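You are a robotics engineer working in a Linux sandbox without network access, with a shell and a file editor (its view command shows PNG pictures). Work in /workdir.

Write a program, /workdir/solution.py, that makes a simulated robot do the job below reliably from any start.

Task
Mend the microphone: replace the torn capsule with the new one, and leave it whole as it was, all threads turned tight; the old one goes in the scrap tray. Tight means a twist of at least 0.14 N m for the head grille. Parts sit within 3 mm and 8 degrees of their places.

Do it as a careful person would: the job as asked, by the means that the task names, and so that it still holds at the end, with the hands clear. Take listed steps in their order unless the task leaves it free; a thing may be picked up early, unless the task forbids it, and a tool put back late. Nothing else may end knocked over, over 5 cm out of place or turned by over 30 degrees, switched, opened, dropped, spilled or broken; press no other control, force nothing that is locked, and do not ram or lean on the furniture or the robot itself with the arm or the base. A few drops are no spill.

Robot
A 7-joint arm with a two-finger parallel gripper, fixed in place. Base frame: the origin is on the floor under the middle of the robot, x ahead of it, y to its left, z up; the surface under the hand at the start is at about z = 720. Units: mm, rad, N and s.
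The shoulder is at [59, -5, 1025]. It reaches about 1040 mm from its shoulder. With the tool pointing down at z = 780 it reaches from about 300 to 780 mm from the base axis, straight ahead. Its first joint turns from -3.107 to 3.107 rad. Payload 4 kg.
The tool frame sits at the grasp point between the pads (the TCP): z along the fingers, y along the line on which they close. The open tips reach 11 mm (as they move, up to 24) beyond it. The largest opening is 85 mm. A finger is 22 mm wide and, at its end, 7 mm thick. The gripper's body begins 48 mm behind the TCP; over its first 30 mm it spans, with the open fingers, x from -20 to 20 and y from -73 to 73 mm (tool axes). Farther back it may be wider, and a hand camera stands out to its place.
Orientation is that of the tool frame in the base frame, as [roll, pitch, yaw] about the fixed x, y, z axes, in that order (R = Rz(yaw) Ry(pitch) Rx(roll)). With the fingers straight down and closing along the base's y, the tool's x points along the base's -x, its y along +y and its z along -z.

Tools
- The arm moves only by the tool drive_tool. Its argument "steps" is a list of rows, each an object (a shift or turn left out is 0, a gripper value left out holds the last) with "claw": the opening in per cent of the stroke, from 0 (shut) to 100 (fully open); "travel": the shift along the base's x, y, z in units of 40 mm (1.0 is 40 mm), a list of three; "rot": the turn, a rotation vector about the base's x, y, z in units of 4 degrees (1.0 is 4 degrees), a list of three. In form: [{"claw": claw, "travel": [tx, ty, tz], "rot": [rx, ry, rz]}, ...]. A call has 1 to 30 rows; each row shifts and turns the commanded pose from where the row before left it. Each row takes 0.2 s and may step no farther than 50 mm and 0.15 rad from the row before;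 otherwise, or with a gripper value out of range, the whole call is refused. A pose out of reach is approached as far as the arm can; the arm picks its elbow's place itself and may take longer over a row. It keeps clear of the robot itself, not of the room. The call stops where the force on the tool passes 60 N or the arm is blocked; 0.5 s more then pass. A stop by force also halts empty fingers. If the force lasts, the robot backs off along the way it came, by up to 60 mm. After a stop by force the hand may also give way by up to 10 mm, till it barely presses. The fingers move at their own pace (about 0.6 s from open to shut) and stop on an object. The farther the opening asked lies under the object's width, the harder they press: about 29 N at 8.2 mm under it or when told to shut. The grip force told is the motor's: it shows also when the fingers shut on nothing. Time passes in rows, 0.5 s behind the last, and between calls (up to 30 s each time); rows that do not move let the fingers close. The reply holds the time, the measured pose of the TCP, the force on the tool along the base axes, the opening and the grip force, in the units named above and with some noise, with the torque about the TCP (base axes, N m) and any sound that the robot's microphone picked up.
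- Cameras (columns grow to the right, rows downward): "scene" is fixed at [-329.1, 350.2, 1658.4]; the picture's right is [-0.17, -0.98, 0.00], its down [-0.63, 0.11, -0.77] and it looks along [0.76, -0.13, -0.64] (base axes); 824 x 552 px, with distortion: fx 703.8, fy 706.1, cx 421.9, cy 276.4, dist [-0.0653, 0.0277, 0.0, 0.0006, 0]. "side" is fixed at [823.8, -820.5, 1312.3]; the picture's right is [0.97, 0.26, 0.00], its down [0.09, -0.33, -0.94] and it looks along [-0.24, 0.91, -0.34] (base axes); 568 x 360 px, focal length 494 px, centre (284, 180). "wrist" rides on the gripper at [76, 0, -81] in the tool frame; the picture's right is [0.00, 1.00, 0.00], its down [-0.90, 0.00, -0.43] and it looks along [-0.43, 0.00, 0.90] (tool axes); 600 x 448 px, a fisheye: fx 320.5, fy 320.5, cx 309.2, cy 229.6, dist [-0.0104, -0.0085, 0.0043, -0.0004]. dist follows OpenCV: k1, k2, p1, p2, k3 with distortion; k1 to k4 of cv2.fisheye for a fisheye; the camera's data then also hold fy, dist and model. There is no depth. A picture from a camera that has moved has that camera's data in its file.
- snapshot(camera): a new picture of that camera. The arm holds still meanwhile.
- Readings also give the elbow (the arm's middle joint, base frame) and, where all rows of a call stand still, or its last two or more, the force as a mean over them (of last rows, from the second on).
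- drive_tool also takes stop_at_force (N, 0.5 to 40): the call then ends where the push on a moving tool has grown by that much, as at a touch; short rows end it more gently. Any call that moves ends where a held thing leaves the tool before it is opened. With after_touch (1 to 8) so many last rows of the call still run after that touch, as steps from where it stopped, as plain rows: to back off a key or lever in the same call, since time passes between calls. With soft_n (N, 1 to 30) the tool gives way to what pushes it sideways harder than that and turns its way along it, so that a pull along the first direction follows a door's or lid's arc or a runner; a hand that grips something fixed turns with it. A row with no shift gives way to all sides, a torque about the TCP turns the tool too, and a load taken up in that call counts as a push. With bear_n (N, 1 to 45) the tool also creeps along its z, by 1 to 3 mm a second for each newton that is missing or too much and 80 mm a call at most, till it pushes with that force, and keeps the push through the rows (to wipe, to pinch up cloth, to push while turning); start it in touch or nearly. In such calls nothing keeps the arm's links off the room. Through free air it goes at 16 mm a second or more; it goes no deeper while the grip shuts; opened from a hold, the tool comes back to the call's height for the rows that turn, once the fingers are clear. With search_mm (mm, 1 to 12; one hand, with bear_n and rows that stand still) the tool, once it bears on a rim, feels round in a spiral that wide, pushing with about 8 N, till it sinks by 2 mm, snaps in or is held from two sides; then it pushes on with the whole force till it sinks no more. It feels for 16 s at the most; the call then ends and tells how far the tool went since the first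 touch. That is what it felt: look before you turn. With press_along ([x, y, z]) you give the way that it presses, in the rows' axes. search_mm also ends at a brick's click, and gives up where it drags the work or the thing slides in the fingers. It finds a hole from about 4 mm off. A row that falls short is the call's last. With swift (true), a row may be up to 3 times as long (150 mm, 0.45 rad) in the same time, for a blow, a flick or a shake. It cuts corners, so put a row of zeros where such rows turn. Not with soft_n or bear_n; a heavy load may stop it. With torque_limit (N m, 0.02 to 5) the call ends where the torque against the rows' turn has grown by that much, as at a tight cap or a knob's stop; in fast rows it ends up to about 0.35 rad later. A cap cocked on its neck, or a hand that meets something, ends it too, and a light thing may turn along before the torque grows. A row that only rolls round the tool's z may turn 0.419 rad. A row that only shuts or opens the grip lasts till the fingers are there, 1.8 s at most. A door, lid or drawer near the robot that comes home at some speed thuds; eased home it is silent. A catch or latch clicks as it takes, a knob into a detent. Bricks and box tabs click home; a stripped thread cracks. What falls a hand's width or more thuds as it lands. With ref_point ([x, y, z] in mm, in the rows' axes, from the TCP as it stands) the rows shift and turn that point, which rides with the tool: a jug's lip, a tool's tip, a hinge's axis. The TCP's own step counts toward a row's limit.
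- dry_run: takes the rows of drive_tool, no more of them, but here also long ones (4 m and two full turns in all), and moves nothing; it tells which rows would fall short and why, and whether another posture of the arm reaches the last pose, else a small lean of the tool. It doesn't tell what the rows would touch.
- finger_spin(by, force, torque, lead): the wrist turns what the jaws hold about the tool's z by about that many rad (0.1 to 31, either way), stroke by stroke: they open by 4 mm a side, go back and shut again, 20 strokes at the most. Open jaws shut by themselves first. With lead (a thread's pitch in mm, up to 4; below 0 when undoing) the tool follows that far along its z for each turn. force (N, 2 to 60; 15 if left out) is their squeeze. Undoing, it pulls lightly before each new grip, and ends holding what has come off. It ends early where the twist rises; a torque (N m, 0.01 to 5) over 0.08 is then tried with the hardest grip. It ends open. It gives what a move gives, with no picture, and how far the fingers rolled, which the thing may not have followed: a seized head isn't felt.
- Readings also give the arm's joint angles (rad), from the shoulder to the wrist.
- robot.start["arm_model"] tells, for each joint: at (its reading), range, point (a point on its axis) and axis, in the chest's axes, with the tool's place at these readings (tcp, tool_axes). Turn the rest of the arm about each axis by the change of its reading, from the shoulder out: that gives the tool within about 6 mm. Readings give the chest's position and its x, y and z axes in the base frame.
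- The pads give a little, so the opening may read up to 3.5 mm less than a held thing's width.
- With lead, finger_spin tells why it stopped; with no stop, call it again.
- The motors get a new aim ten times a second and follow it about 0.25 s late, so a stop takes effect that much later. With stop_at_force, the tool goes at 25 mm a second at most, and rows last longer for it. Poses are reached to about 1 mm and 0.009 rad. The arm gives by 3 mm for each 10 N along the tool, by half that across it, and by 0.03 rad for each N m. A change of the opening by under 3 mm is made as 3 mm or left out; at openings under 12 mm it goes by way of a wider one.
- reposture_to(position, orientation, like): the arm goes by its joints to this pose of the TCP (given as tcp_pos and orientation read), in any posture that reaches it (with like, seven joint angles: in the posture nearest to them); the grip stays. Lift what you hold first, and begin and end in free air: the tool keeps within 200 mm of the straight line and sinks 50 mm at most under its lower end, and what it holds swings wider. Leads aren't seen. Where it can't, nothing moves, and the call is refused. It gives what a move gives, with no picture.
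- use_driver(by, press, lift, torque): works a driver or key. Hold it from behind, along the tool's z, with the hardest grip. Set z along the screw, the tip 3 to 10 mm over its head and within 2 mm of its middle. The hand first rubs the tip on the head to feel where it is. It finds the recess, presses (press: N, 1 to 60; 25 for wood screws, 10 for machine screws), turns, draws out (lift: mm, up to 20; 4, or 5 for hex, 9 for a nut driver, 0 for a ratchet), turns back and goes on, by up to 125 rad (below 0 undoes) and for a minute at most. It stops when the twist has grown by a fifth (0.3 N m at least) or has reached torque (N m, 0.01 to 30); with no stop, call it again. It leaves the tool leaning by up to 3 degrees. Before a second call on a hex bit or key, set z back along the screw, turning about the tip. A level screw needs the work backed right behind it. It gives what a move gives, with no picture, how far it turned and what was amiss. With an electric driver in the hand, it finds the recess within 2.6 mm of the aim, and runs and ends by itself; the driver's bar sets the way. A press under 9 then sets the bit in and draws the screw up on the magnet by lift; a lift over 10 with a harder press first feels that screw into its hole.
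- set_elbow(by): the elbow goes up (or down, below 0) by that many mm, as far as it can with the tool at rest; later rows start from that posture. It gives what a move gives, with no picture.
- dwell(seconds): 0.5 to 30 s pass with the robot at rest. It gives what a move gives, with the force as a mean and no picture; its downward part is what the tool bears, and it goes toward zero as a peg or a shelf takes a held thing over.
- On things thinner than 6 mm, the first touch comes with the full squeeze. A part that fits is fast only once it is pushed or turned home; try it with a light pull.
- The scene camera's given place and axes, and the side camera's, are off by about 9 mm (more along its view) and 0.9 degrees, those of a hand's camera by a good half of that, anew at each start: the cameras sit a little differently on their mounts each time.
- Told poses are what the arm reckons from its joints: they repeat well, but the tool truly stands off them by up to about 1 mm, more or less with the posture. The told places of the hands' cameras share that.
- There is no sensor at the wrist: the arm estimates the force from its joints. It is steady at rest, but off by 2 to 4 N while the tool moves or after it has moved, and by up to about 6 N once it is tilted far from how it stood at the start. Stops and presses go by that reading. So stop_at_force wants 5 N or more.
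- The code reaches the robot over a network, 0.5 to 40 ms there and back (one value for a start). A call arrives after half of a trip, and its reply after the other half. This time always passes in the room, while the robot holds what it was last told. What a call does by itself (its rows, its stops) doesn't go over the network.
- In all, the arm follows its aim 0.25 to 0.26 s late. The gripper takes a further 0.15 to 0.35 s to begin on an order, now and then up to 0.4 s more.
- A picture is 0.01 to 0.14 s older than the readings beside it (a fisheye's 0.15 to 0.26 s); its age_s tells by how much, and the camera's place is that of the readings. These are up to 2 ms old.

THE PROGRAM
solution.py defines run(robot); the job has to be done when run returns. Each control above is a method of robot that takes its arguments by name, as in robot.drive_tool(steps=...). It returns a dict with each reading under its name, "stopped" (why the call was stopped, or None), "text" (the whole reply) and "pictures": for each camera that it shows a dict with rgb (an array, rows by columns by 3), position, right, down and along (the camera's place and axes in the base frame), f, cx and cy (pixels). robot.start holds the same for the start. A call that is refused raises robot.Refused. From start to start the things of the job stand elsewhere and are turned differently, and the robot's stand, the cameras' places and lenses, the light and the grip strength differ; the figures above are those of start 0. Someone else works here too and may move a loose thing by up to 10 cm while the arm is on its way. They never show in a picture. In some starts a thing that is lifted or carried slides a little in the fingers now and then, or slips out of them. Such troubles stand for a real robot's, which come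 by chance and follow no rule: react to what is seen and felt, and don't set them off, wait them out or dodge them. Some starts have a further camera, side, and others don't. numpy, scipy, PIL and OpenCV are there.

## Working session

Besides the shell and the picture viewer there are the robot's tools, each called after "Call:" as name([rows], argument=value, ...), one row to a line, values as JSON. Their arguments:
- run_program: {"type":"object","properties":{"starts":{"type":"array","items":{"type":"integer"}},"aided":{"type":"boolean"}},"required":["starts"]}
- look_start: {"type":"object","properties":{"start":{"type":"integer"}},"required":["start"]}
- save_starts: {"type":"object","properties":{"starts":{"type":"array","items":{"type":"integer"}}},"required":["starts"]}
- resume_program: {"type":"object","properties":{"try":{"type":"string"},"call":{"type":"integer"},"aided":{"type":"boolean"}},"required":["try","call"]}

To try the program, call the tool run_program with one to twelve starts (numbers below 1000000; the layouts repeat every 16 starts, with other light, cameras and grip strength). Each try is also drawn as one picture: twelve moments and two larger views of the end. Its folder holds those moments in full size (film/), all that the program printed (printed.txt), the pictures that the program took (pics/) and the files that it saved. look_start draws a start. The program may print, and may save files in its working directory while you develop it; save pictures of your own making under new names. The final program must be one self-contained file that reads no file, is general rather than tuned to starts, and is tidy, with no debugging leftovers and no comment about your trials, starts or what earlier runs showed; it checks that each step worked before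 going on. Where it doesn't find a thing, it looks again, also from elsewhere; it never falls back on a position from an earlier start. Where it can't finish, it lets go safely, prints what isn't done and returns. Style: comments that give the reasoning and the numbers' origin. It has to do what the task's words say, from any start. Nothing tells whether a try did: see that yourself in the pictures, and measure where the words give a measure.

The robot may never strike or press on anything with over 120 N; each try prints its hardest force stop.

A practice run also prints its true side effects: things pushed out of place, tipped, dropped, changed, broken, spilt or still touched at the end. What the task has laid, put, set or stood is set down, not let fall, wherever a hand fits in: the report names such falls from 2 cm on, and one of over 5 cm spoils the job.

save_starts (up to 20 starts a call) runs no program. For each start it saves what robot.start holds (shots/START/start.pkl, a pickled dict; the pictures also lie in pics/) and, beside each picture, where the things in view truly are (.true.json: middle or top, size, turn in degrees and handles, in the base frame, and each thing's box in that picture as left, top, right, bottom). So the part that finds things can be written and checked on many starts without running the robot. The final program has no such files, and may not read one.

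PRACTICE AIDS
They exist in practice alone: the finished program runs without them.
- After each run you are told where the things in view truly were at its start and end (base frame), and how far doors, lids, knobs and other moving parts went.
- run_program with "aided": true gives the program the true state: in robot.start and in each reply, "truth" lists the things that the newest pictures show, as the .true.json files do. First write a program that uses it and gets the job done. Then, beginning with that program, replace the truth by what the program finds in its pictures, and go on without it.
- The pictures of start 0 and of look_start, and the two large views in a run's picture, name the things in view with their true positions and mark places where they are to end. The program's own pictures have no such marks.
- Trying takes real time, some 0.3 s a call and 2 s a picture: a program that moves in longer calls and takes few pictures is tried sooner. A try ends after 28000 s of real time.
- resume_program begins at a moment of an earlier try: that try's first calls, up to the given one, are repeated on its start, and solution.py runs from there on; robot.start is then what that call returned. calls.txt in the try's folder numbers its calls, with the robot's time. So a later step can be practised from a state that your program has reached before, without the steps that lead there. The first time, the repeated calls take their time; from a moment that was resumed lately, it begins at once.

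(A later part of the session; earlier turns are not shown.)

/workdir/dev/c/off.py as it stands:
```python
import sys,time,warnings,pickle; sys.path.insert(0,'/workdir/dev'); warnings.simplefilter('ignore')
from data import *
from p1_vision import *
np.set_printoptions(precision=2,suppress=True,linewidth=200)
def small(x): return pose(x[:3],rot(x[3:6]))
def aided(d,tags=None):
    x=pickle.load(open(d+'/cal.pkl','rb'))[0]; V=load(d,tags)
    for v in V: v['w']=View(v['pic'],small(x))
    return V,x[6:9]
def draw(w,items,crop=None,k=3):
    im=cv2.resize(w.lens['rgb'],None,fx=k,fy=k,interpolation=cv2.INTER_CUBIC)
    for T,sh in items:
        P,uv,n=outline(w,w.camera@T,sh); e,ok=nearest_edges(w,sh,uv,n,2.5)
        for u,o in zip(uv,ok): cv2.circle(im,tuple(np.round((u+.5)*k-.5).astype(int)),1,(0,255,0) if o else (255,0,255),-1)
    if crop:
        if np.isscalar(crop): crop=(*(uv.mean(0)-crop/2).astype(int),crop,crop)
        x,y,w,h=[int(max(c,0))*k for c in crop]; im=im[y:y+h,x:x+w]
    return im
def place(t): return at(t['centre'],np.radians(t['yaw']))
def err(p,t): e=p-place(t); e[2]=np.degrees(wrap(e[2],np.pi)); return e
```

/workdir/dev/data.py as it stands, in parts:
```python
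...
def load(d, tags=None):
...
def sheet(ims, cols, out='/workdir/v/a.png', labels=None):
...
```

Call:
run_program(starts=[10,18,21,25,29,30,31,32,33,34,35,36], aided=true)

```text
start 10: the program ran to its end; ended at 623 s after 329 calls; force stops 0; side effects: none; picture: runs/027_start10/film.png
truly, at the start (base frame, mm): capsule middle [759.0, 38.0, 761.0], turned -45.0 degrees; head grille middle [674.0, 165.0, 875.0], turned -45.0 degrees; scrap tray top [575.0, 328.0, 736.0], turned -45.0 degrees
truly, at the end (base frame, mm): capsule middle [674.0, 165.0, 873.0], turned -46.0 degrees; head grille middle [674.0, 165.0, 875.0], turned -104.0 degrees; torn capsule middle [576.0, 327.0, 759.0], turned -56.0 degrees; scrap tray top [575.0, 328.0, 736.0], turned -45.0 degrees; announcer microphone middle [674.0, 165.0, 795.0], turned -45.0 degrees; blue work board middle [653.0, 144.0, 733.0], turned -45.0 degrees; scrap tray middle [575.0, 328.0, 743.0], turned -45.0 degrees; microphone leaflet middle [900.0, 330.0, 853.0], turned -42.0 degrees
The microphone is mended.

start 18: the program ran to its end; ended at 299 s after 151 calls; force stops 0; side effects: none; picture: runs/027_start18/film.png
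truly, at the start (base frame, mm): capsule middle [794.0, 73.0, 761.0], turned -45.0 degrees; head grille middle [709.0, 200.0, 875.0], turned -45.0 degrees; scrap tray top [610.0, 363.0, 736.0], turned -45.0 degrees
truly, at the end (base frame, mm): capsule middle [794.0, 73.0, 761.0], turned -45.0 degrees; pop screen middle [686.0, 60.0, 758.0], turned -121.0 degrees; head grille middle [553.0, 194.0, 768.0], turned -73.0 degrees; torn capsule middle [611.0, 363.0, 759.0], turned -57.0 degrees; scrap tray top [611.0, 363.0, 736.0], turned -45.0 degrees; scrap tray middle [611.0, 363.0, 743.0], turned -45.0 degrees; announcer microphone middle [709.0, 200.0, 795.0], turned -45.0 degrees; blue work board middle [688.0, 179.0, 733.0], turned -45.0 degrees; microphone leaflet middle [950.0, 311.0, 853.0], turned -45.0 degrees
Stopped: the torn capsule is not to be seen in the tray. Not done: put the torn capsule in the scrap tray; fit the new capsule; put the pop screen back; screw the head grille on tight.

start 21: the program ran to its end; ended at 399 s after 220 calls; force stops 0; side effects: none; picture: runs/027_start21/film.png
truly, at the start (base frame, mm): capsule middle [463.0, -460.0, 761.0], turned -90.0 degrees; head grille middle [493.0, -310.0, 875.0], turned -90.0 degrees; scrap tray top [538.0, -125.0, 736.0], turned -90.0 degrees; announcer microphone middle [493.0, -310.0, 795.0], turned -90.0 degrees
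truly, at the end (base frame, mm): capsule middle [567.0, -517.0, 738.0], turned -137.0 degrees; pop screen middle [378.0, -396.0, 758.0], turned -177.0 degrees; head grille middle [378.0, -205.0, 768.0], turned -120.0 degrees; torn capsule middle [538.0, -125.0, 759.0], turned -105.0 degrees; scrap tray top [538.0, -125.0, 736.0], turned -90.0 degrees; announcer microphone middle [493.0, -310.0, 795.0], turned -90.0 degrees; blue work board middle [463.0, -310.0, 733.0], turned -90.0 degrees; red synthesiser plug middle [541.0, -714.0, 727.0], turned -90.0 degrees; microphone leaflet middle [817.0, -315.0, 853.0], turned -98.0 degrees; red synthesiser plug middle [541.0, -756.0, 727.0], turned -90.0 degrees; red synthesiser lead middle [680.0, -735.0, 723.0]; blue synthesiser plug middle [541.0, -798.0, 727.0], turned -90.0 degrees; blue synthesiser plug middle [541.0, -840.0, 727.0], turned -90.0 degrees
Stopped: the new capsule or its place is not to be seen. Not done: fit the new capsule; put the pop screen back; screw the head grille on tight.

start 25: the program ran to its end; ended at 606 s after 316 calls; force stops 0; side effects: none; picture: runs/027_start25/film.png
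truly, at the start (base frame, mm): capsule middle [723.0, 214.0, 761.0], turned -45.0 degrees; head grille middle [638.0, 342.0, 875.0], turned -45.0 degrees; scrap tray top [539.0, 504.0, 736.0], turned -45.0 degrees
truly, at the end (base frame, mm): capsule middle [640.0, 342.0, 873.0], turned -48.0 degrees; head grille middle [640.0, 342.0, 875.0], turned -123.0 degrees; torn capsule middle [540.0, 504.0, 759.0], turned -44.0 degrees; scrap tray top [541.0, 505.0, 736.0], turned -45.0 degrees; announcer microphone middle [640.0, 342.0, 795.0], turned -47.0 degrees; blue work board middle [618.0, 320.0, 733.0], turned -45.0 degrees; scrap tray middle [541.0, 505.0, 743.0], turned -45.0 degrees; microphone leaflet middle [819.0, 583.0, 853.0], turned -54.0 degrees
The microphone is mended.

start 29: the program ran to its end; ended at 624 s after 328 calls; force stops 0; side effects: none; picture: runs/027_start29/film.png
truly, at the start (base frame, mm): capsule middle [759.0, 108.0, 761.0], turned -45.0 degrees; head grille middle [674.0, 236.0, 875.0], turned -45.0 degrees; scrap tray top [575.0, 398.0, 736.0], turned -45.0 degrees; announcer microphone middle [674.0, 236.0, 795.0], turned -45.0 degrees; blue work board middle [653.0, 214.0, 733.0], turned -45.0 degrees
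truly, at the end (base frame, mm): capsule middle [674.0, 236.0, 873.0], turned -45.0 degrees; head grille middle [674.0, 236.0, 875.0], turned -100.0 degrees; torn capsule middle [575.0, 398.0, 759.0], turned -52.0 degrees; scrap tray top [575.0, 398.0, 736.0], turned -45.0 degrees; announcer microphone middle [674.0, 236.0, 795.0], turned -46.0 degrees; blue work board middle [653.0, 214.0, 733.0], turned -45.0 degrees; scrap tray middle [575.0, 398.0, 743.0], turned -45.0 degrees; microphone leaflet middle [856.0, 468.0, 853.0], turned -42.0 degrees
The microphone is mended.

start 30: the program ran to its end; ended at 620 s after 317 calls; force stops 0; side effects: none; picture: runs/027_start30/film.png
truly, at the start (base frame, mm): capsule middle [723.0, 144.0, 761.0], turned -45.0 degrees; head grille middle [638.0, 271.0, 875.0], turned -45.0 degrees; scrap tray top [539.0, 434.0, 736.0], turned -45.0 degrees
truly, at the end (base frame, mm): capsule middle [639.0, 270.0, 873.0], turned -46.0 degrees; head grille middle [639.0, 270.0, 875.0], turned -116.0 degrees; torn capsule middle [540.0, 433.0, 759.0], turned -48.0 degrees; scrap tray top [540.0, 434.0, 736.0], turned -45.0 degrees; announcer microphone middle [639.0, 270.0, 795.0], turned -45.0 degrees; blue work board middle [617.0, 249.0, 733.0], turned -45.0 degrees; scrap tray middle [540.0, 434.0, 743.0], turned -45.0 degrees; microphone leaflet middle [894.0, 457.0, 853.0], turned -48.0 degrees
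The microphone is mended.

start 31: the program ran to its end; ended at 639 s after 327 calls; force stops 0; side effects: none; picture: runs/027_start31/film.png
truly, at the start (base frame, mm): capsule middle [688.0, 38.0, 761.0], turned -45.0 degrees; head grille middle [603.0, 165.0, 875.0], turned -45.0 degrees; scrap tray top [504.0, 327.0, 736.0], turned -45.0 degrees; announcer microphone middle [603.0, 165.0, 795.0], turned -45.0 degrees; blue work board middle [582.0, 144.0, 733.0], turned -45.0 degrees
truly, at the end (base frame, mm): capsule middle [603.0, 164.0, 873.0], turned -46.0 degrees; head grille middle [603.0, 164.0, 875.0], turned -110.0 degrees; torn capsule middle [503.0, 330.0, 759.0], turned -53.0 degrees; scrap tray top [504.0, 328.0, 736.0], turned -45.0 degrees; announcer microphone middle [603.0, 164.0, 795.0], turned -45.0 degrees; blue work board middle [582.0, 144.0, 733.0], turned -45.0 degrees; scrap tray middle [504.0, 328.0, 743.0], turned -45.0 degrees; microphone leaflet middle [786.0, 401.0, 853.0], turned -55.0 degrees
The microphone is mended.

start 32: the program ran to its end; ended at 636 s after 326 calls; force stops 0; side effects: none; picture: runs/027_start32/film.png
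truly, at the start (base frame, mm): capsule middle [653.0, 73.0, 761.0], turned -45.0 degrees; head grille middle [568.0, 200.0, 875.0], turned -45.0 degrees; scrap tray top [469.0, 363.0, 736.0], turned -45.0 degrees; announcer microphone middle [568.0, 200.0, 795.0], turned -45.0 degrees; blue work board middle [547.0, 179.0, 733.0], turned -45.0 degrees
truly, at the end (base frame, mm): capsule middle [568.0, 201.0, 873.0], turned -45.0 degrees; head grille middle [568.0, 201.0, 875.0], turned -113.0 degrees; torn capsule middle [469.0, 364.0, 759.0], turned -48.0 degrees; scrap tray top [469.0, 363.0, 736.0], turned -45.0 degrees; announcer microphone middle [568.0, 201.0, 795.0], turned -46.0 degrees; blue work board middle [547.0, 179.0, 733.0], turned -45.0 degrees; scrap tray middle [469.0, 363.0, 743.0], turned -45.0 degrees; microphone leaflet middle [721.0, 433.0, 853.0], turned -38.0 degrees
The microphone is mended.

start 33: the program ran to its end; ended at 639 s after 333 calls; force stops 0; side effects: none; picture: runs/027_start33/film.png
truly, at the start (base frame, mm): capsule middle [617.0, 108.0, 761.0], turned -45.0 degrees; head grille middle [532.0, 236.0, 875.0], turned -45.0 degrees; scrap tray top [433.0, 398.0, 736.0], turned -45.0 degrees; announcer microphone middle [532.0, 236.0, 795.0], turned -45.0 degrees; blue work board middle [511.0, 214.0, 733.0], turned -45.0 degrees
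truly, at the end (base frame, mm): capsule middle [534.0, 236.0, 873.0], turned -45.0 degrees; head grille middle [534.0, 236.0, 875.0], turned -115.0 degrees; torn capsule middle [434.0, 398.0, 759.0], turned -42.0 degrees; scrap tray top [434.0, 399.0, 736.0], turned -45.0 degrees; announcer microphone middle [534.0, 236.0, 795.0], turned -45.0 degrees; blue work board middle [512.0, 215.0, 733.0], turned -45.0 degrees; scrap tray middle [434.0, 399.0, 743.0], turned -45.0 degrees; microphone leaflet middle [781.0, 439.0, 853.0], turned -60.0 degrees
The microphone is mended.

start 34: the program ran to its end; ended at 723 s after 392 calls; force stops 0; side effects: none; picture: runs/027_start34/film.png
truly, at the start (base frame, mm): capsule middle [794.0, 73.0, 761.0], turned -45.0 degrees; head grille middle [709.0, 200.0, 875.0], turned -45.0 degrees; scrap tray top [610.0, 363.0, 736.0], turned -45.0 degrees
truly, at the end (base frame, mm): capsule middle [708.0, 200.0, 873.0], turned -46.0 degrees; head grille middle [708.0, 200.0, 875.0], turned -103.0 degrees; torn capsule middle [610.0, 363.0, 759.0], turned -56.0 degrees; scrap tray top [611.0, 363.0, 736.0], turned -45.0 degrees; announcer microphone middle [708.0, 200.0, 795.0], turned -46.0 degrees; blue work board middle [688.0, 179.0, 733.0], turned -45.0 degrees; microphone leaflet middle [950.0, 311.0, 853.0], turned -45.0 degrees; scrap tray middle [611.0, 363.0, 743.0], turned -45.0 degrees
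The microphone is mended.

start 35: the program ran to its end; ended at 649 s after 335 calls; force stops 0; side effects: none; picture: runs/027_start35/film.png
truly, at the start (base frame, mm): capsule middle [653.0, 73.0, 761.0], turned -45.0 degrees; head grille middle [568.0, 200.0, 875.0], turned -45.0 degrees; scrap tray top [469.0, 363.0, 736.0], turned -45.0 degrees
truly, at the end (base frame, mm): capsule middle [569.0, 201.0, 873.0], turned -46.0 degrees; head grille middle [569.0, 201.0, 875.0], turned -112.0 degrees; torn capsule middle [471.0, 363.0, 759.0], turned -49.0 degrees; scrap tray top [469.0, 363.0, 736.0], turned -45.0 degrees; announcer microphone middle [569.0, 201.0, 795.0], turned -46.0 degrees; blue work board middle [547.0, 179.0, 733.0], turned -45.0 degrees; scrap tray middle [469.0, 363.0, 743.0], turned -45.0 degrees; microphone leaflet middle [755.0, 491.0, 853.0], turned -27.0 degrees
The microphone is mended.

start 36: the program ran to its end; ended at 367 s after 196 calls; force stops 0; side effects: none; picture: runs/027_start36/film.png
truly, at the start (base frame, mm): capsule middle [759.0, -33.0, 761.0], turned -45.0 degrees; head grille middle [674.0, 94.0, 875.0], turned -45.0 degrees; scrap tray top [575.0, 257.0, 736.0], turned -45.0 degrees; announcer microphone middle [674.0, 94.0, 795.0], turned -45.0 degrees
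truly, at the end (base frame, mm): capsule middle [759.0, -33.0, 761.0], turned -45.0 degrees; pop screen middle [655.0, -47.0, 758.0], turned -137.0 degrees; head grille middle [518.0, 86.0, 768.0], turned -63.0 degrees; torn capsule middle [573.0, 261.0, 759.0], turned -63.0 degrees; scrap tray top [575.0, 257.0, 736.0], turned -45.0 degrees; scrap tray middle [575.0, 257.0, 743.0], turned -45.0 degrees; announcer microphone middle [674.0, 94.0, 795.0], turned -45.0 degrees; blue work board middle [653.0, 73.0, 733.0], turned -45.0 degrees
Stopped: the torn capsule is not to be seen in the tray. Not done: put the torn capsule in the scrap tray; fit the new capsule; put the pop screen back; screw the head grille on tight.
```

```bash
cd /workdir/dev/c && python rep.py 027; grep -v "free_spot" ../../runs/027_start21/log.txt | awk '/grip new/{f=1} f' | cut -c1-230 | grep -v "^ *[0-9]* t[0-9]* \(trim\)" | head -60
```

```text
027_start10 t623 Fxy6 n:57.8 n:52.3 +1.3 +0.1 p:51.2 +1.5 +0.1 h:42.8 s2.85 s0.17 +0.1 
027_start18 t299 Fxy3 NOT DONE
027_start21 t399 Fxy7 H[5.65, -0.29, 0.08]/0.29 H[5.63, -0.03, 0.07]/0.27 H[6.02, 1.56, 0.16]/0.65 n:69.7 n:69.9 H[1.44, -0.2, -0.01]/0.68 n:65.5 H[-2.19, 0.21, -0.0]/0.34 H[-1.9, 0.07, -0.01]/0.32 H[-2.26, 0.48, 0.01]/0.32 H[-2.01, -0.06, -0.02]/0.29 ! lower_into Stuck('the new capsule or its place is not to be seen') NOT DONE
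027_start25 t606 Fxy6 n:57.4 n:52.4 +1.3 +0.2 p:51.2 +1.5 +0.1 h:42.9 s2.86 s0.08 +0.2 
027_start29 t624 Fxy5 n:57.4 n:52.5 +1.0 +0.2 p:51.3 +1.3 +0.0 h:43.0 s2.83 s0.19 -0.3 
027_start30 t620 Fxy5 n:57.4 n:52.8 +1.0 -0.2 p:51.3 +1.4 +0.2 h:42.6 s2.86 s0.03 -0.1 
027_start31 t639 Fxy8 n:57.5 n:52.5 +1.6 +0.3 search:True p:51.4 +1.2 +0.0 h:42.8 s2.92 s0.11 +0.1 
027_start32 t636 Fxy4 n:57.5 n:52.3 +0.9 -0.2 p:51.4 +1.3 -0.2 H[-1.24, -1.21, 0.0]/0.67 h:43.1 s2.84 s0.03 +0.0 
027_start33 t639 Fxy6 n:57.7 n:52.3 +1.4 -0.1 p:51.4 +1.3 +0.1 h:42.9 s2.75 s0.09 +0.0 
027_start34 t723 Fxy7 search:True search:True search:True n:59.1 H[-0.26, 0.12, 0.01]/0.54 n:62.0 H[1.12, -0.28, 0.14]/0.79 n:53.1 +1.1 +0.2 p:51.4 +1.3 -0.1 H[1.74, 0.45, 0.0]/0.85 h:44.9 s2.83 s0.18 +0.0 
027_start35 t649 Fxy5 H[-0.27, 1.52, 0.04]/0.92 n:57.2 n:52.7 +1.3 +0.2 H[-0.93, 1.49, -0.0]/1.00 p:51.3 +1.2 +0.0 h:42.9 s3.04 s0.04 +0.2 
027_start36 t368 Fxy3 search:True search:True NOT DONE
   > grip new capsule hold [-0.02 -0.48 38.7 ]
 158 t312 lift<pick_new<carry [461.3, -461.7, 791.8] h-0.01 F [ 0.8 -1.1 -0. ] Mz -0.1 g 31.7 q3 0.04   
 159 t315 rise<lift<pick_new [461.6, -461.7, 969.9] h-0.01 F [0.  0.5 1. ] Mz -0.07 g 31.4 q3 0.04   
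   > lift 
 160 t316 rise<travel<hover [461.6, -461.7, 969.8] h-0.01 F [0.3 0.4 0.8] Mz -0.07 g 31.4 q3 0.04   
 161 t318 travel<hover<look_past [446.6, -311.1, 969.8] h-0.01 F [ 0.6 -1.   1.1] Mz -0.13 g 31.4 q3 0.02   
 162 t320 travel<hover<look_past [445.9, -310.9, 913.7] h-0.01 F [ 1.2 -1.4  1.8] Mz -0.04 g 31.4 q3 0.02   
 163 pic16 hover<look_past<lower_into new[446, -309, 886]/-90/12 screen[378, -395, 758]/-177/0 grille[378, -205, 768]/-120/0 torn[538, -125, 759]/-105/0 mic[493, -310, 795]/-90/0 tray[538, -125, 743]/-90/0
   fit base [ 491.84 -311.52    1.56] 1.00
   fit socket [ 491.51 -311.56    1.56] 0.70
   fit held [ 5.65 -0.29  0.08] 0.29
 164 t322 rise<travel<hover [446.5, -310.6, 969.6] h-0.01 F [-1.1 -0.6  0.7] Mz -0.14 g 31.4 q3 0.02   
 165 t323 travel<hover<look_past [446.7, -281.4, 970.2] h-0.01 F [ 0.1 -0.7  0.4] Mz 0.05 g 31.4 q3 0.02   
 166 t324 travel<hover<look_past [446.2, -281.6, 913.4] h-0.01 F [-0.3 -1.1  1.2] Mz -0.07 g 31.4 q3 0.02   
 167 pic17 hover<look_past<lower_into new[447, -280, 886]/-90/12 screen[378, -395, 758]/-177/0 grille[378, -205, 768]/-120/0 torn[538, -125, 759]/-105/0 mic[493, -310, 795]/-90/0 tray[538, -125, 743]/-90/0
   fit base [ 491.57 -311.65    1.56] 0.91
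   fit socket [ 491.47 -312.16    1.57] 0.87
   fit held [ 5.63 -0.03  0.07] 0.27
 168 t326 rise<travel<hover [446.8, -281.3, 969.6] h-0.01 F [-1.1 -1.   0.4] Mz -0.06 g 31.4 q3 0.02   
 169 t328 travel<hover<look_past [445.8, -342.2, 969.9] h0.00 F [-0.2 -0.5  1.3] Mz -0.01 g 31.4 q3 0.03   
 170 t329 travel<hover<look_past [446.1, -341.9, 913.6] h0.00 F [ 0.1 -0.2  1.4] Mz -0.08 g 31.4 q3 0.03   
 171 pic18 hover<look_past<lower_into new[446, -340, 886]/-90/12 screen[378, -395, 758]/-177/0 grille[378, -205, 768]/-120/0 torn[538, -125, 759]/-105/0 mic[493, -310, 795]/-90/0 tray[538, -125, 743]/-90/0
   fit base [ 491.7  -311.67    1.56] 0.88
   fit socket [ 491.6  -311.58    1.55] 0.84
   fit held [6.02 1.56 0.16] 0.65
 172 t332 lower_into<fit_on<put_on [485.8, -299.0, 908.3] h-0.02 F [-0.8 -0.3  1. ] Mz 0.02 g 31.4 q3 0.10   
 173 t333 lower_into<fit_on<put_on [485.9, -299.1, 908.1] h-0.02 F [-1.  -0.1  2. ] Mz 0.03 g 31.4 q3 0.10 {'stop_at_force': 9} STOP in row 3: the force on the tool changed by as much a 
   > lower_into new capsule (0, 9.5) foot 869.7 hold [ 6.   -3.67 38.31]
 174 t334 fit_on<put_on<carry [485.7, -299.0, 913.6] h-0.02 F [-0.5 -1.2  1. ] Mz -0.07 g 31.4 q3 0.10   
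 175 t336 rise<travel<hover [486.3, -298.8, 970.0] h-0.02 F [-0.8 -0.3 -0.4] Mz 0.0 g 31.4 q3 0.10   
 176 t337 travel<hover<look_past [447.3, -310.5, 970.3] h-0.03 F [1.5 0.6 0.5] Mz -0.14 g 31.4 q3 0.06   
 177 t339 travel<hover<look_past [446.7, -310.7, 913.7] h-0.03 F [-0.5 -0.8  1.7] Mz -0.11 g 31.4 q3 0.06   
 178 pic19 hover<look_past<lower_into new[447, -309, 886]/-91/12 screen[378, -395, 758]/-177/0 grille[378, -205, 768]/-120/0 torn[538, -125, 759]/-105/0 mic[493, -310, 795]/-90/0 tray[538, -125, 743]/-90/0
   fit base [ 491.71 -311.83    1.56] 1.00
   fit socket [ 491.55 -311.69    1.58] 0.59
   fit held [0.38 0.47 0.  ] 0.71
 179 t341 lower_into<fit_on<put_on [484.9, -309.0, 908.4] h0.01 F [-0.5 -0.4  0.6] Mz -0.08 g 31.4 q3 0.12   
 180 t342 lower_into<fit_on<put_on [485.2, -309.1, 908.2] h0.01 F [-0.4 -0.4  1.6] Mz -0.08 g 31.4 q3 0.11 {'stop_at_force': 9} STOP in row 3: the force on the tool changed by as much a 
   > lower_into new capsule (0, 0) foot 869.9 hold [ 6.38 -3.27 38.3 ]
 181 t343 fit_on<put_on<carry [485.3, -309.3, 913.4] h0.01 F [-0.4 -0.6  0.7] Mz -0.11 g 31.4 q3 0.12   
 182 t344 rise<travel<hover [485.2, -308.9, 970.0] h0.01 F [ 0.1 -1.6  0.5] Mz -0.05 g 31.4 q3 0.11   
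 183 t346 travel<hover<look_past [447.2, -311.9, 969.9] h0.01 F [-0.2 -0.7 -0.2] Mz -0.05 g 31.4 q3 0.07   
 184 t347 travel<hover<look_past [446.7, -312.3, 913.4] h0.01 F [ 0.3 -1.2  1.9] Mz -0.04 g 31.4 q3 0.07   
 185 pic20 hover<look_past<lower_into new[447, -310, 883]/-89/11 screen[378, -395, 758]/-177/0 grille[378, -205, 768]/-120/0 torn[538, -125, 759]/-105/0 mic[493, -310, 795]/-90/0 tray[538, -125, 743]/-90/0
   fit base [ 491.83 -311.53    1.56] 1.00
   fit socket [ 491.64 -311.54    1.56] 0.62
   fit held [ 1.44 -0.2  -0.01] 0.68
 186 t350 lower_into<fit_on<put_on [482.4, -308.9, 909.5] h-0.01 F [-5.  -0.4  3. ] Mz 0.07 g 31.4 q3 0.14   
 191 t356 lower_into<fit_on<put_on [484.0, -307.8, 903.8] h-0.01 F [-4.   0.9  8.6] Mz 0.15 g 31.4 q3 0.13 {'stop_at_force': 9} STOP in row 4: the force on the tool changed by as much a 
   > lower_into new capsule (0, 0) foot 865.5 hold [ 7.82 -3.2  38.35]
 192 t357 fit_on<put_on<carry [484.3, -307.6, 913.4] h-0.01 F [-1.1 -0.1  1.4] Mz 0.05 g 31.4 q3 0.13   
 193 t358 rise<travel<hover [483.8, -307.8, 969.6] h-0.01 F [-0.3 -0.6  1.4] Mz -0.08 g 31.4 q3 0.13   
 194 t360 travel<hover<look_past [447.5, -311.1, 969.4] h-0.00 F [ 0.9 -0.2  1. ] Mz -0.15 g 31.4 q3 0.09   
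 195 t361 travel<hover<look_past [447.3, -310.9, 913.5] h-0.00 F [-0.1 -0.1  0.4] Mz 0.05 g 31.4 q3 0.09   
 196 pic21 hover<look_past<lower_into new[447, -309, 884]/-91/12 screen[378, -396, 758]/-177/0 grille[378, -205, 768]/-120/0 torn[538, -125, 759]/-105/0 mic[493, -310, 795]/-90/0 tray[538, -125, 743]/-90/0
   fit base [ 491.91 -311.69    1.56] 1.00
   fit socket [ 491.66 -311.7     1.57] 0.68
   fit held [-2.19  0.21 -0.  ] 0.34
 197 t363 rise<travel<hover [447.2, -311.2, 969.7] h-0.00 F [-0.7 -0.9  0.7] Mz 0.02 g 31.4 q3 0.09   
 198 t364 travel<hover<look_past [446.7, -281.8, 969.6] h-0.00 F [-0.1  0.5  1.6] Mz 0.03 g 31.4 q3 0.09   
```

```bash
cd /workdir/dev/c && for n in 34 36 31; do echo == $n; grep -v free_spot ../../runs/027_start$n/log.txt | grep -A1 "pic.*hover" | grep -v "^--" | paste - - | awk '{if ($NF<0.55) print}' | cut -c1-260; done; grep -v free_spot ../../runs/027_start34/log.txt | grep "pic.*look_past\|lower_into [nph]\|fit held" | cut -c1-150
cat > w7.py <<'E'
from off import *
ims=[];lab=[]
for n,ks in ((21,(16,18,21)),):
    V=load('/workdir/runs/027_start%d'%n)
    for k in ks: ims.append(cv2.resize(V[k]['pic']['rgb'][130:330,200:420],None,fx=2,fy=2,interpolation=cv2.INTER_CUBIC)); lab.append('%d pic%d'%(n,k))
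for n in (18,36,29):
    V=load('/workdir/runs/027_start%d'%n); v=[v for v in V if 'put_in_tray' in v['tag']][-1]
    ims.append(cv2.resize(v['pic']['rgb'][20:220,200:420],None,fx=2,fy=2,interpolation=cv2.INTER_CUBIC)); lab.append('%d tray'%n)
sheet(ims,3,labels=lab)
E
python w7.py
```

```text
== 34
  78 pic6 hover<hover_parked<park new[794, 73, 761]/-45/0 screen[709, 200, 877]/-45/0 grille[552, 194, 768]/-74/0 mic[709, 200, 795]/-45/0 tray[610, 363, 743]/-45/0	   fit grille [551.08 194.35  -0.  ] 0.44
  82 pic7 look_round<search<hover new[794, 73, 761]/-45/0 screen[709, 200, 877]/-45/0 grille[552, 194, 768]/-74/0 mic[709, 200, 795]/-45/0 tray[610, 363, 743]/-45/0	  83 t179 rise<travel<look_round [551.5, 194.4, 999.7] h2.37 F [-1.  -1.   0.8] Mz -0.04 g 74.8
  86 pic8 look_round<search<hover new[794, 73, 761]/-45/0 screen[709, 200, 877]/-45/0 grille[552, 194, 768]/-74/0 mic[709, 200, 795]/-45/0 tray[610, 363, 743]/-45/0	  87 t185 rise<travel<look_round [551.1, 194.4, 999.1] h1.04 F [-0.9 -0.2 -0. ] Mz 0.0 g 74.8 q
  90 pic9 look_round<search<hover new[794, 73, 761]/-45/0 screen[709, 200, 877]/-45/0 grille[552, 194, 768]/-74/0 mic[709, 200, 795]/-45/0 tray[610, 363, 743]/-45/0	  91 t190 rise<travel<look_round [551.5, 194.6, 999.3] h-0.30 F [-1.2 -0.6  0.5] Mz 0.07 g 74.8
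  98 pic11 hover<hover_parked<park new[794, 73, 761]/-45/0 screen[709, 200, 877]/-45/0 grille[552, 194, 768]/-74/0 mic[709, 200, 795]/-45/0 tray[610, 363, 743]/-45/0	   fit grille [551.65 194.25   2.35] 0.40
 102 pic12 look_round<search<hover new[794, 73, 761]/-45/0 screen[709, 200, 877]/-45/0 grille[552, 194, 768]/-74/0 mic[709, 200, 795]/-45/0 tray[610, 363, 743]/-45/0	 103 t210 rise<travel<look_round [551.3, 194.4, 998.6] h2.37 F [-0.1 -0.4 -0.4] Mz -0.03 g 74.
 106 pic13 look_round<search<hover new[794, 73, 761]/-45/0 screen[709, 200, 877]/-45/0 grille[552, 194, 768]/-74/0 mic[709, 200, 795]/-45/0 tray[610, 363, 743]/-45/0	 107 t215 rise<travel<look_round [551.3, 194.4, 998.5] h1.03 F [-1.1  0.2  0.6] Mz -0.06 g 74.
 110 pic14 look_round<search<hover new[794, 73, 761]/-45/0 screen[709, 200, 877]/-45/0 grille[552, 194, 768]/-74/0 mic[709, 200, 795]/-45/0 tray[610, 363, 743]/-45/0	 111 t220 rise<travel<look_round [551.0, 194.2, 998.4] h-0.29 F [-0.5 -0.6 -0.2] Mz -0.06 g 74
 118 pic16 hover<hover_parked<park new[794, 73, 761]/-45/0 screen[709, 200, 877]/-45/0 grille[552, 194, 768]/-74/0 mic[709, 200, 795]/-45/0 tray[610, 363, 743]/-45/0	   fit grille [551.48 194.05   2.35] 0.42
 122 pic17 look_round<search<hover new[794, 73, 761]/-45/0 screen[709, 200, 877]/-45/0 grille[552, 194, 768]/-74/0 mic[709, 200, 795]/-45/0 tray[610, 363, 743]/-45/0	 123 t240 rise<travel<look_round [551.6, 194.7, 998.1] h2.37 F [-0.4 -0.2 -0.2] Mz -0.09 g 74.
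 126 pic18 look_round<search<hover new[794, 73, 761]/-45/0 screen[709, 200, 877]/-45/0 grille[552, 194, 768]/-74/0 mic[709, 200, 795]/-45/0 tray[610, 363, 743]/-45/0	 127 t245 rise<travel<look_round [551.4, 194.3, 998.4] h1.04 F [-0.1 -1.4  0.3] Mz -0.16 g 74.
 130 pic19 look_round<search<hover new[794, 73, 761]/-45/0 screen[709, 200, 877]/-45/0 grille[552, 194, 768]/-74/0 mic[709, 200, 795]/-45/0 tray[610, 363, 743]/-45/0	 131 t250 rise<travel<look_round [551.4, 194.1, 998.0] h-0.30 F [-0.6 -0.5  1.5] Mz 0.02 g 74.
 138 pic21 hover<hover_parked<park new[794, 73, 761]/-45/0 screen[709, 200, 877]/-45/0 grille[552, 194, 768]/-74/0 mic[709, 200, 795]/-45/0 tray[610, 363, 743]/-45/0	   fit grille [551.46 194.29   2.35] 0.46
 320 pic40 hover<hover_parked<pick_parked new[709, 200, 873]/-45/0 screen[709, 200, 877]/-46/0 grille[552, 194, 768]/-74/0 torn[610, 363, 759]/-56/0 mic[709, 200, 795]/-45/0 tray[611, 363, 743]/-45/0	   fit grille [551.66 194.11   2.35] 0.46
== 36
  80 pic6 hover<hover_parked<park new[759, -33, 761]/-45/0 screen[674, 94, 877]/-45/0 grille[518, 86, 768]/-63/0 mic[674, 94, 795]/-45/0 tray[575, 257, 743]/-45/0	   fit grille [518.24  86.64   0.  ] 0.45
  84 pic7 look_round<search<hover new[759, -33, 761]/-45/0 screen[674, 94, 877]/-45/0 grille[518, 86, 768]/-63/0 mic[674, 94, 795]/-45/0 tray[575, 257, 743]/-45/0	  85 t191 rise<travel<look_round [518.5, 86.5, 999.8] h2.19 F [-1.2  1.  -0.2] Mz -0.06 g 74.5 q3
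  88 pic8 look_round<search<hover new[759, -33, 761]/-45/0 screen[674, 94, 877]/-45/0 grille[518, 86, 768]/-63/0 mic[674, 94, 795]/-45/0 tray[575, 257, 743]/-45/0	  89 t196 rise<travel<look_round [518.2, 86.5, 999.8] h0.85 F [-1.3  2.  -0.4] Mz 0.05 g 74.5 q3 
 100 pic11 hover<hover_parked<park new[759, -33, 761]/-45/0 screen[674, 94, 877]/-45/0 grille[518, 86, 768]/-63/0 mic[674, 94, 795]/-45/0 tray[575, 257, 743]/-45/0	   fit grille [518.04  86.17   2.36] 0.42
 104 pic12 look_round<search<hover new[759, -33, 761]/-45/0 screen[674, 94, 877]/-45/0 grille[518, 86, 768]/-63/0 mic[674, 94, 795]/-45/0 tray[575, 257, 743]/-45/0	 105 t221 rise<travel<look_round [518.1, 86.4, 998.3] h2.18 F [-0.3  1.8 -2.7] Mz -0.11 g 74.5 q
 108 pic13 look_round<search<hover new[759, -33, 761]/-45/0 screen[674, 94, 877]/-45/0 grille[518, 86, 768]/-63/0 mic[674, 94, 795]/-45/0 tray[575, 257, 743]/-45/0	 109 t226 rise<travel<look_round [518.5, 86.9, 998.0] h0.85 F [1.9 0.6 0.6] Mz -0.07 g 74.5 q3 0
 120 pic16 hover<hover_parked<park new[759, -33, 761]/-45/0 screen[674, 94, 877]/-45/0 grille[518, 86, 768]/-63/0 mic[674, 94, 795]/-45/0 tray[575, 257, 743]/-45/0	   fit grille [518.17  86.54   2.36] 0.47
== 31
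  75 pic6 hover<hover_parked<park new[688, 38, 761]/-45/0 screen[603, 165, 877]/-45/0 grille[448, 159, 768]/-76/0 mic[603, 165, 795]/-45/0 tray[504, 328, 743]/-45/0	   fit grille [448.96 159.27  -0.  ] 0.51
 203 pic20 hover<hover_parked<pick_parked new[603, 165, 873]/-45/0 screen[542, 67, 758]/-123/0 grille[449, 159, 768]/-76/0 mic[603, 165, 795]/-45/0 tray[504, 328, 743]/-45/0	   fit screen [578.04  22.85   0.  ] 0.00
 211 pic22 look_round<search<hover new[603, 165, 873]/-45/0 screen[542, 67, 758]/-123/0 grille[449, 159, 768]/-76/0 mic[603, 165, 795]/-45/0 tray[504, 328, 743]/-45/0	 212 t389 rise<travel<look_round [578.6, 22.9, 998.9] h-0.63 F [-1.2  0.1 -1. ] Mz -0.04 g 85
 215 pic23 look_round<search<hover new[603, 165, 873]/-45/0 screen[542, 67, 758]/-123/0 grille[449, 159, 768]/-76/0 torn[503, 330, 759]/-53/0 mic[603, 165, 795]/-45/0 tray[504, 328, 743]/-45/0	 216 t394 rise<travel<look_round [578.6, 23.1, 998.8] h0.70 F [-2.3
 265 pic29 hover<hover_parked<pick_parked new[603, 165, 873]/-45/0 screen[603, 165, 877]/29/0 grille[449, 159, 768]/-76/0 torn[503, 330, 759]/-53/0 mic[603, 165, 795]/-45/0 tray[504, 328, 743]/-45/0	   fit grille [448.68 159.39  -0.  ] 0.52
 226 pic31 hover<look_past<lower_into new[674, 168, 897]/-46/11 screen[686, 58, 758]/-121/0 grille[552, 194, 768]/-74/0 torn[610, 363, 759]/-56/0 mic[
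   fit held [ 0.49 -0.39  0.03] 0.61
   > lower_into new capsule (0, 9.5) foot 859.1 hold [-3.77 -1.16 38.56]
 236 pic32 hover<look_past<lower_into new[674, 168, 897]/-46/11 screen[686, 58, 758]/-121/0 grille[552, 194, 768]/-74/0 torn[610, 363, 759]/-56/0 mic[
   fit held [-0.26  0.12  0.01] 0.54
   > lower_into new capsule (0, 0) foot 862.0 hold [-4.08 -1.42 39.08]
 248 pic33 hover<look_past<lower_into new[674, 168, 892]/-46/12 screen[686, 58, 758]/-121/0 grille[552, 194, 768]/-74/0 torn[610, 363, 759]/-56/0 mic[
   fit held [ 1.12 -0.28  0.14] 0.79
   > lower_into new capsule (0, 0) foot 853.1 hold [-3.23 -5.88 41.99]
 289 pic37 hover<look_past<lower_into new[709, 200, 873]/-45/0 screen[701, 156, 939]/-46/0 grille[552, 194, 768]/-74/0 torn[610, 363, 759]/-56/0 mic[7
   fit held [-0.07 -0.08  0.  ] 0.89
   > lower_into pop screen (0, 0) foot 851.4 hold [-0.34 -0.38 35.5 ]
 335 pic41 hover<look_past<lower_into new[709, 200, 873]/-45/0 screen[709, 200, 877]/-46/0 grille[665, 197, 953]/-103/1 torn[610, 363, 759]/-56/0 mic[
   fit held [1.74 0.45 0.  ] 0.85
   > lower_into head grille (0, 0) foot 844.9 hold [ 2.54  0.45 50.  ]
```

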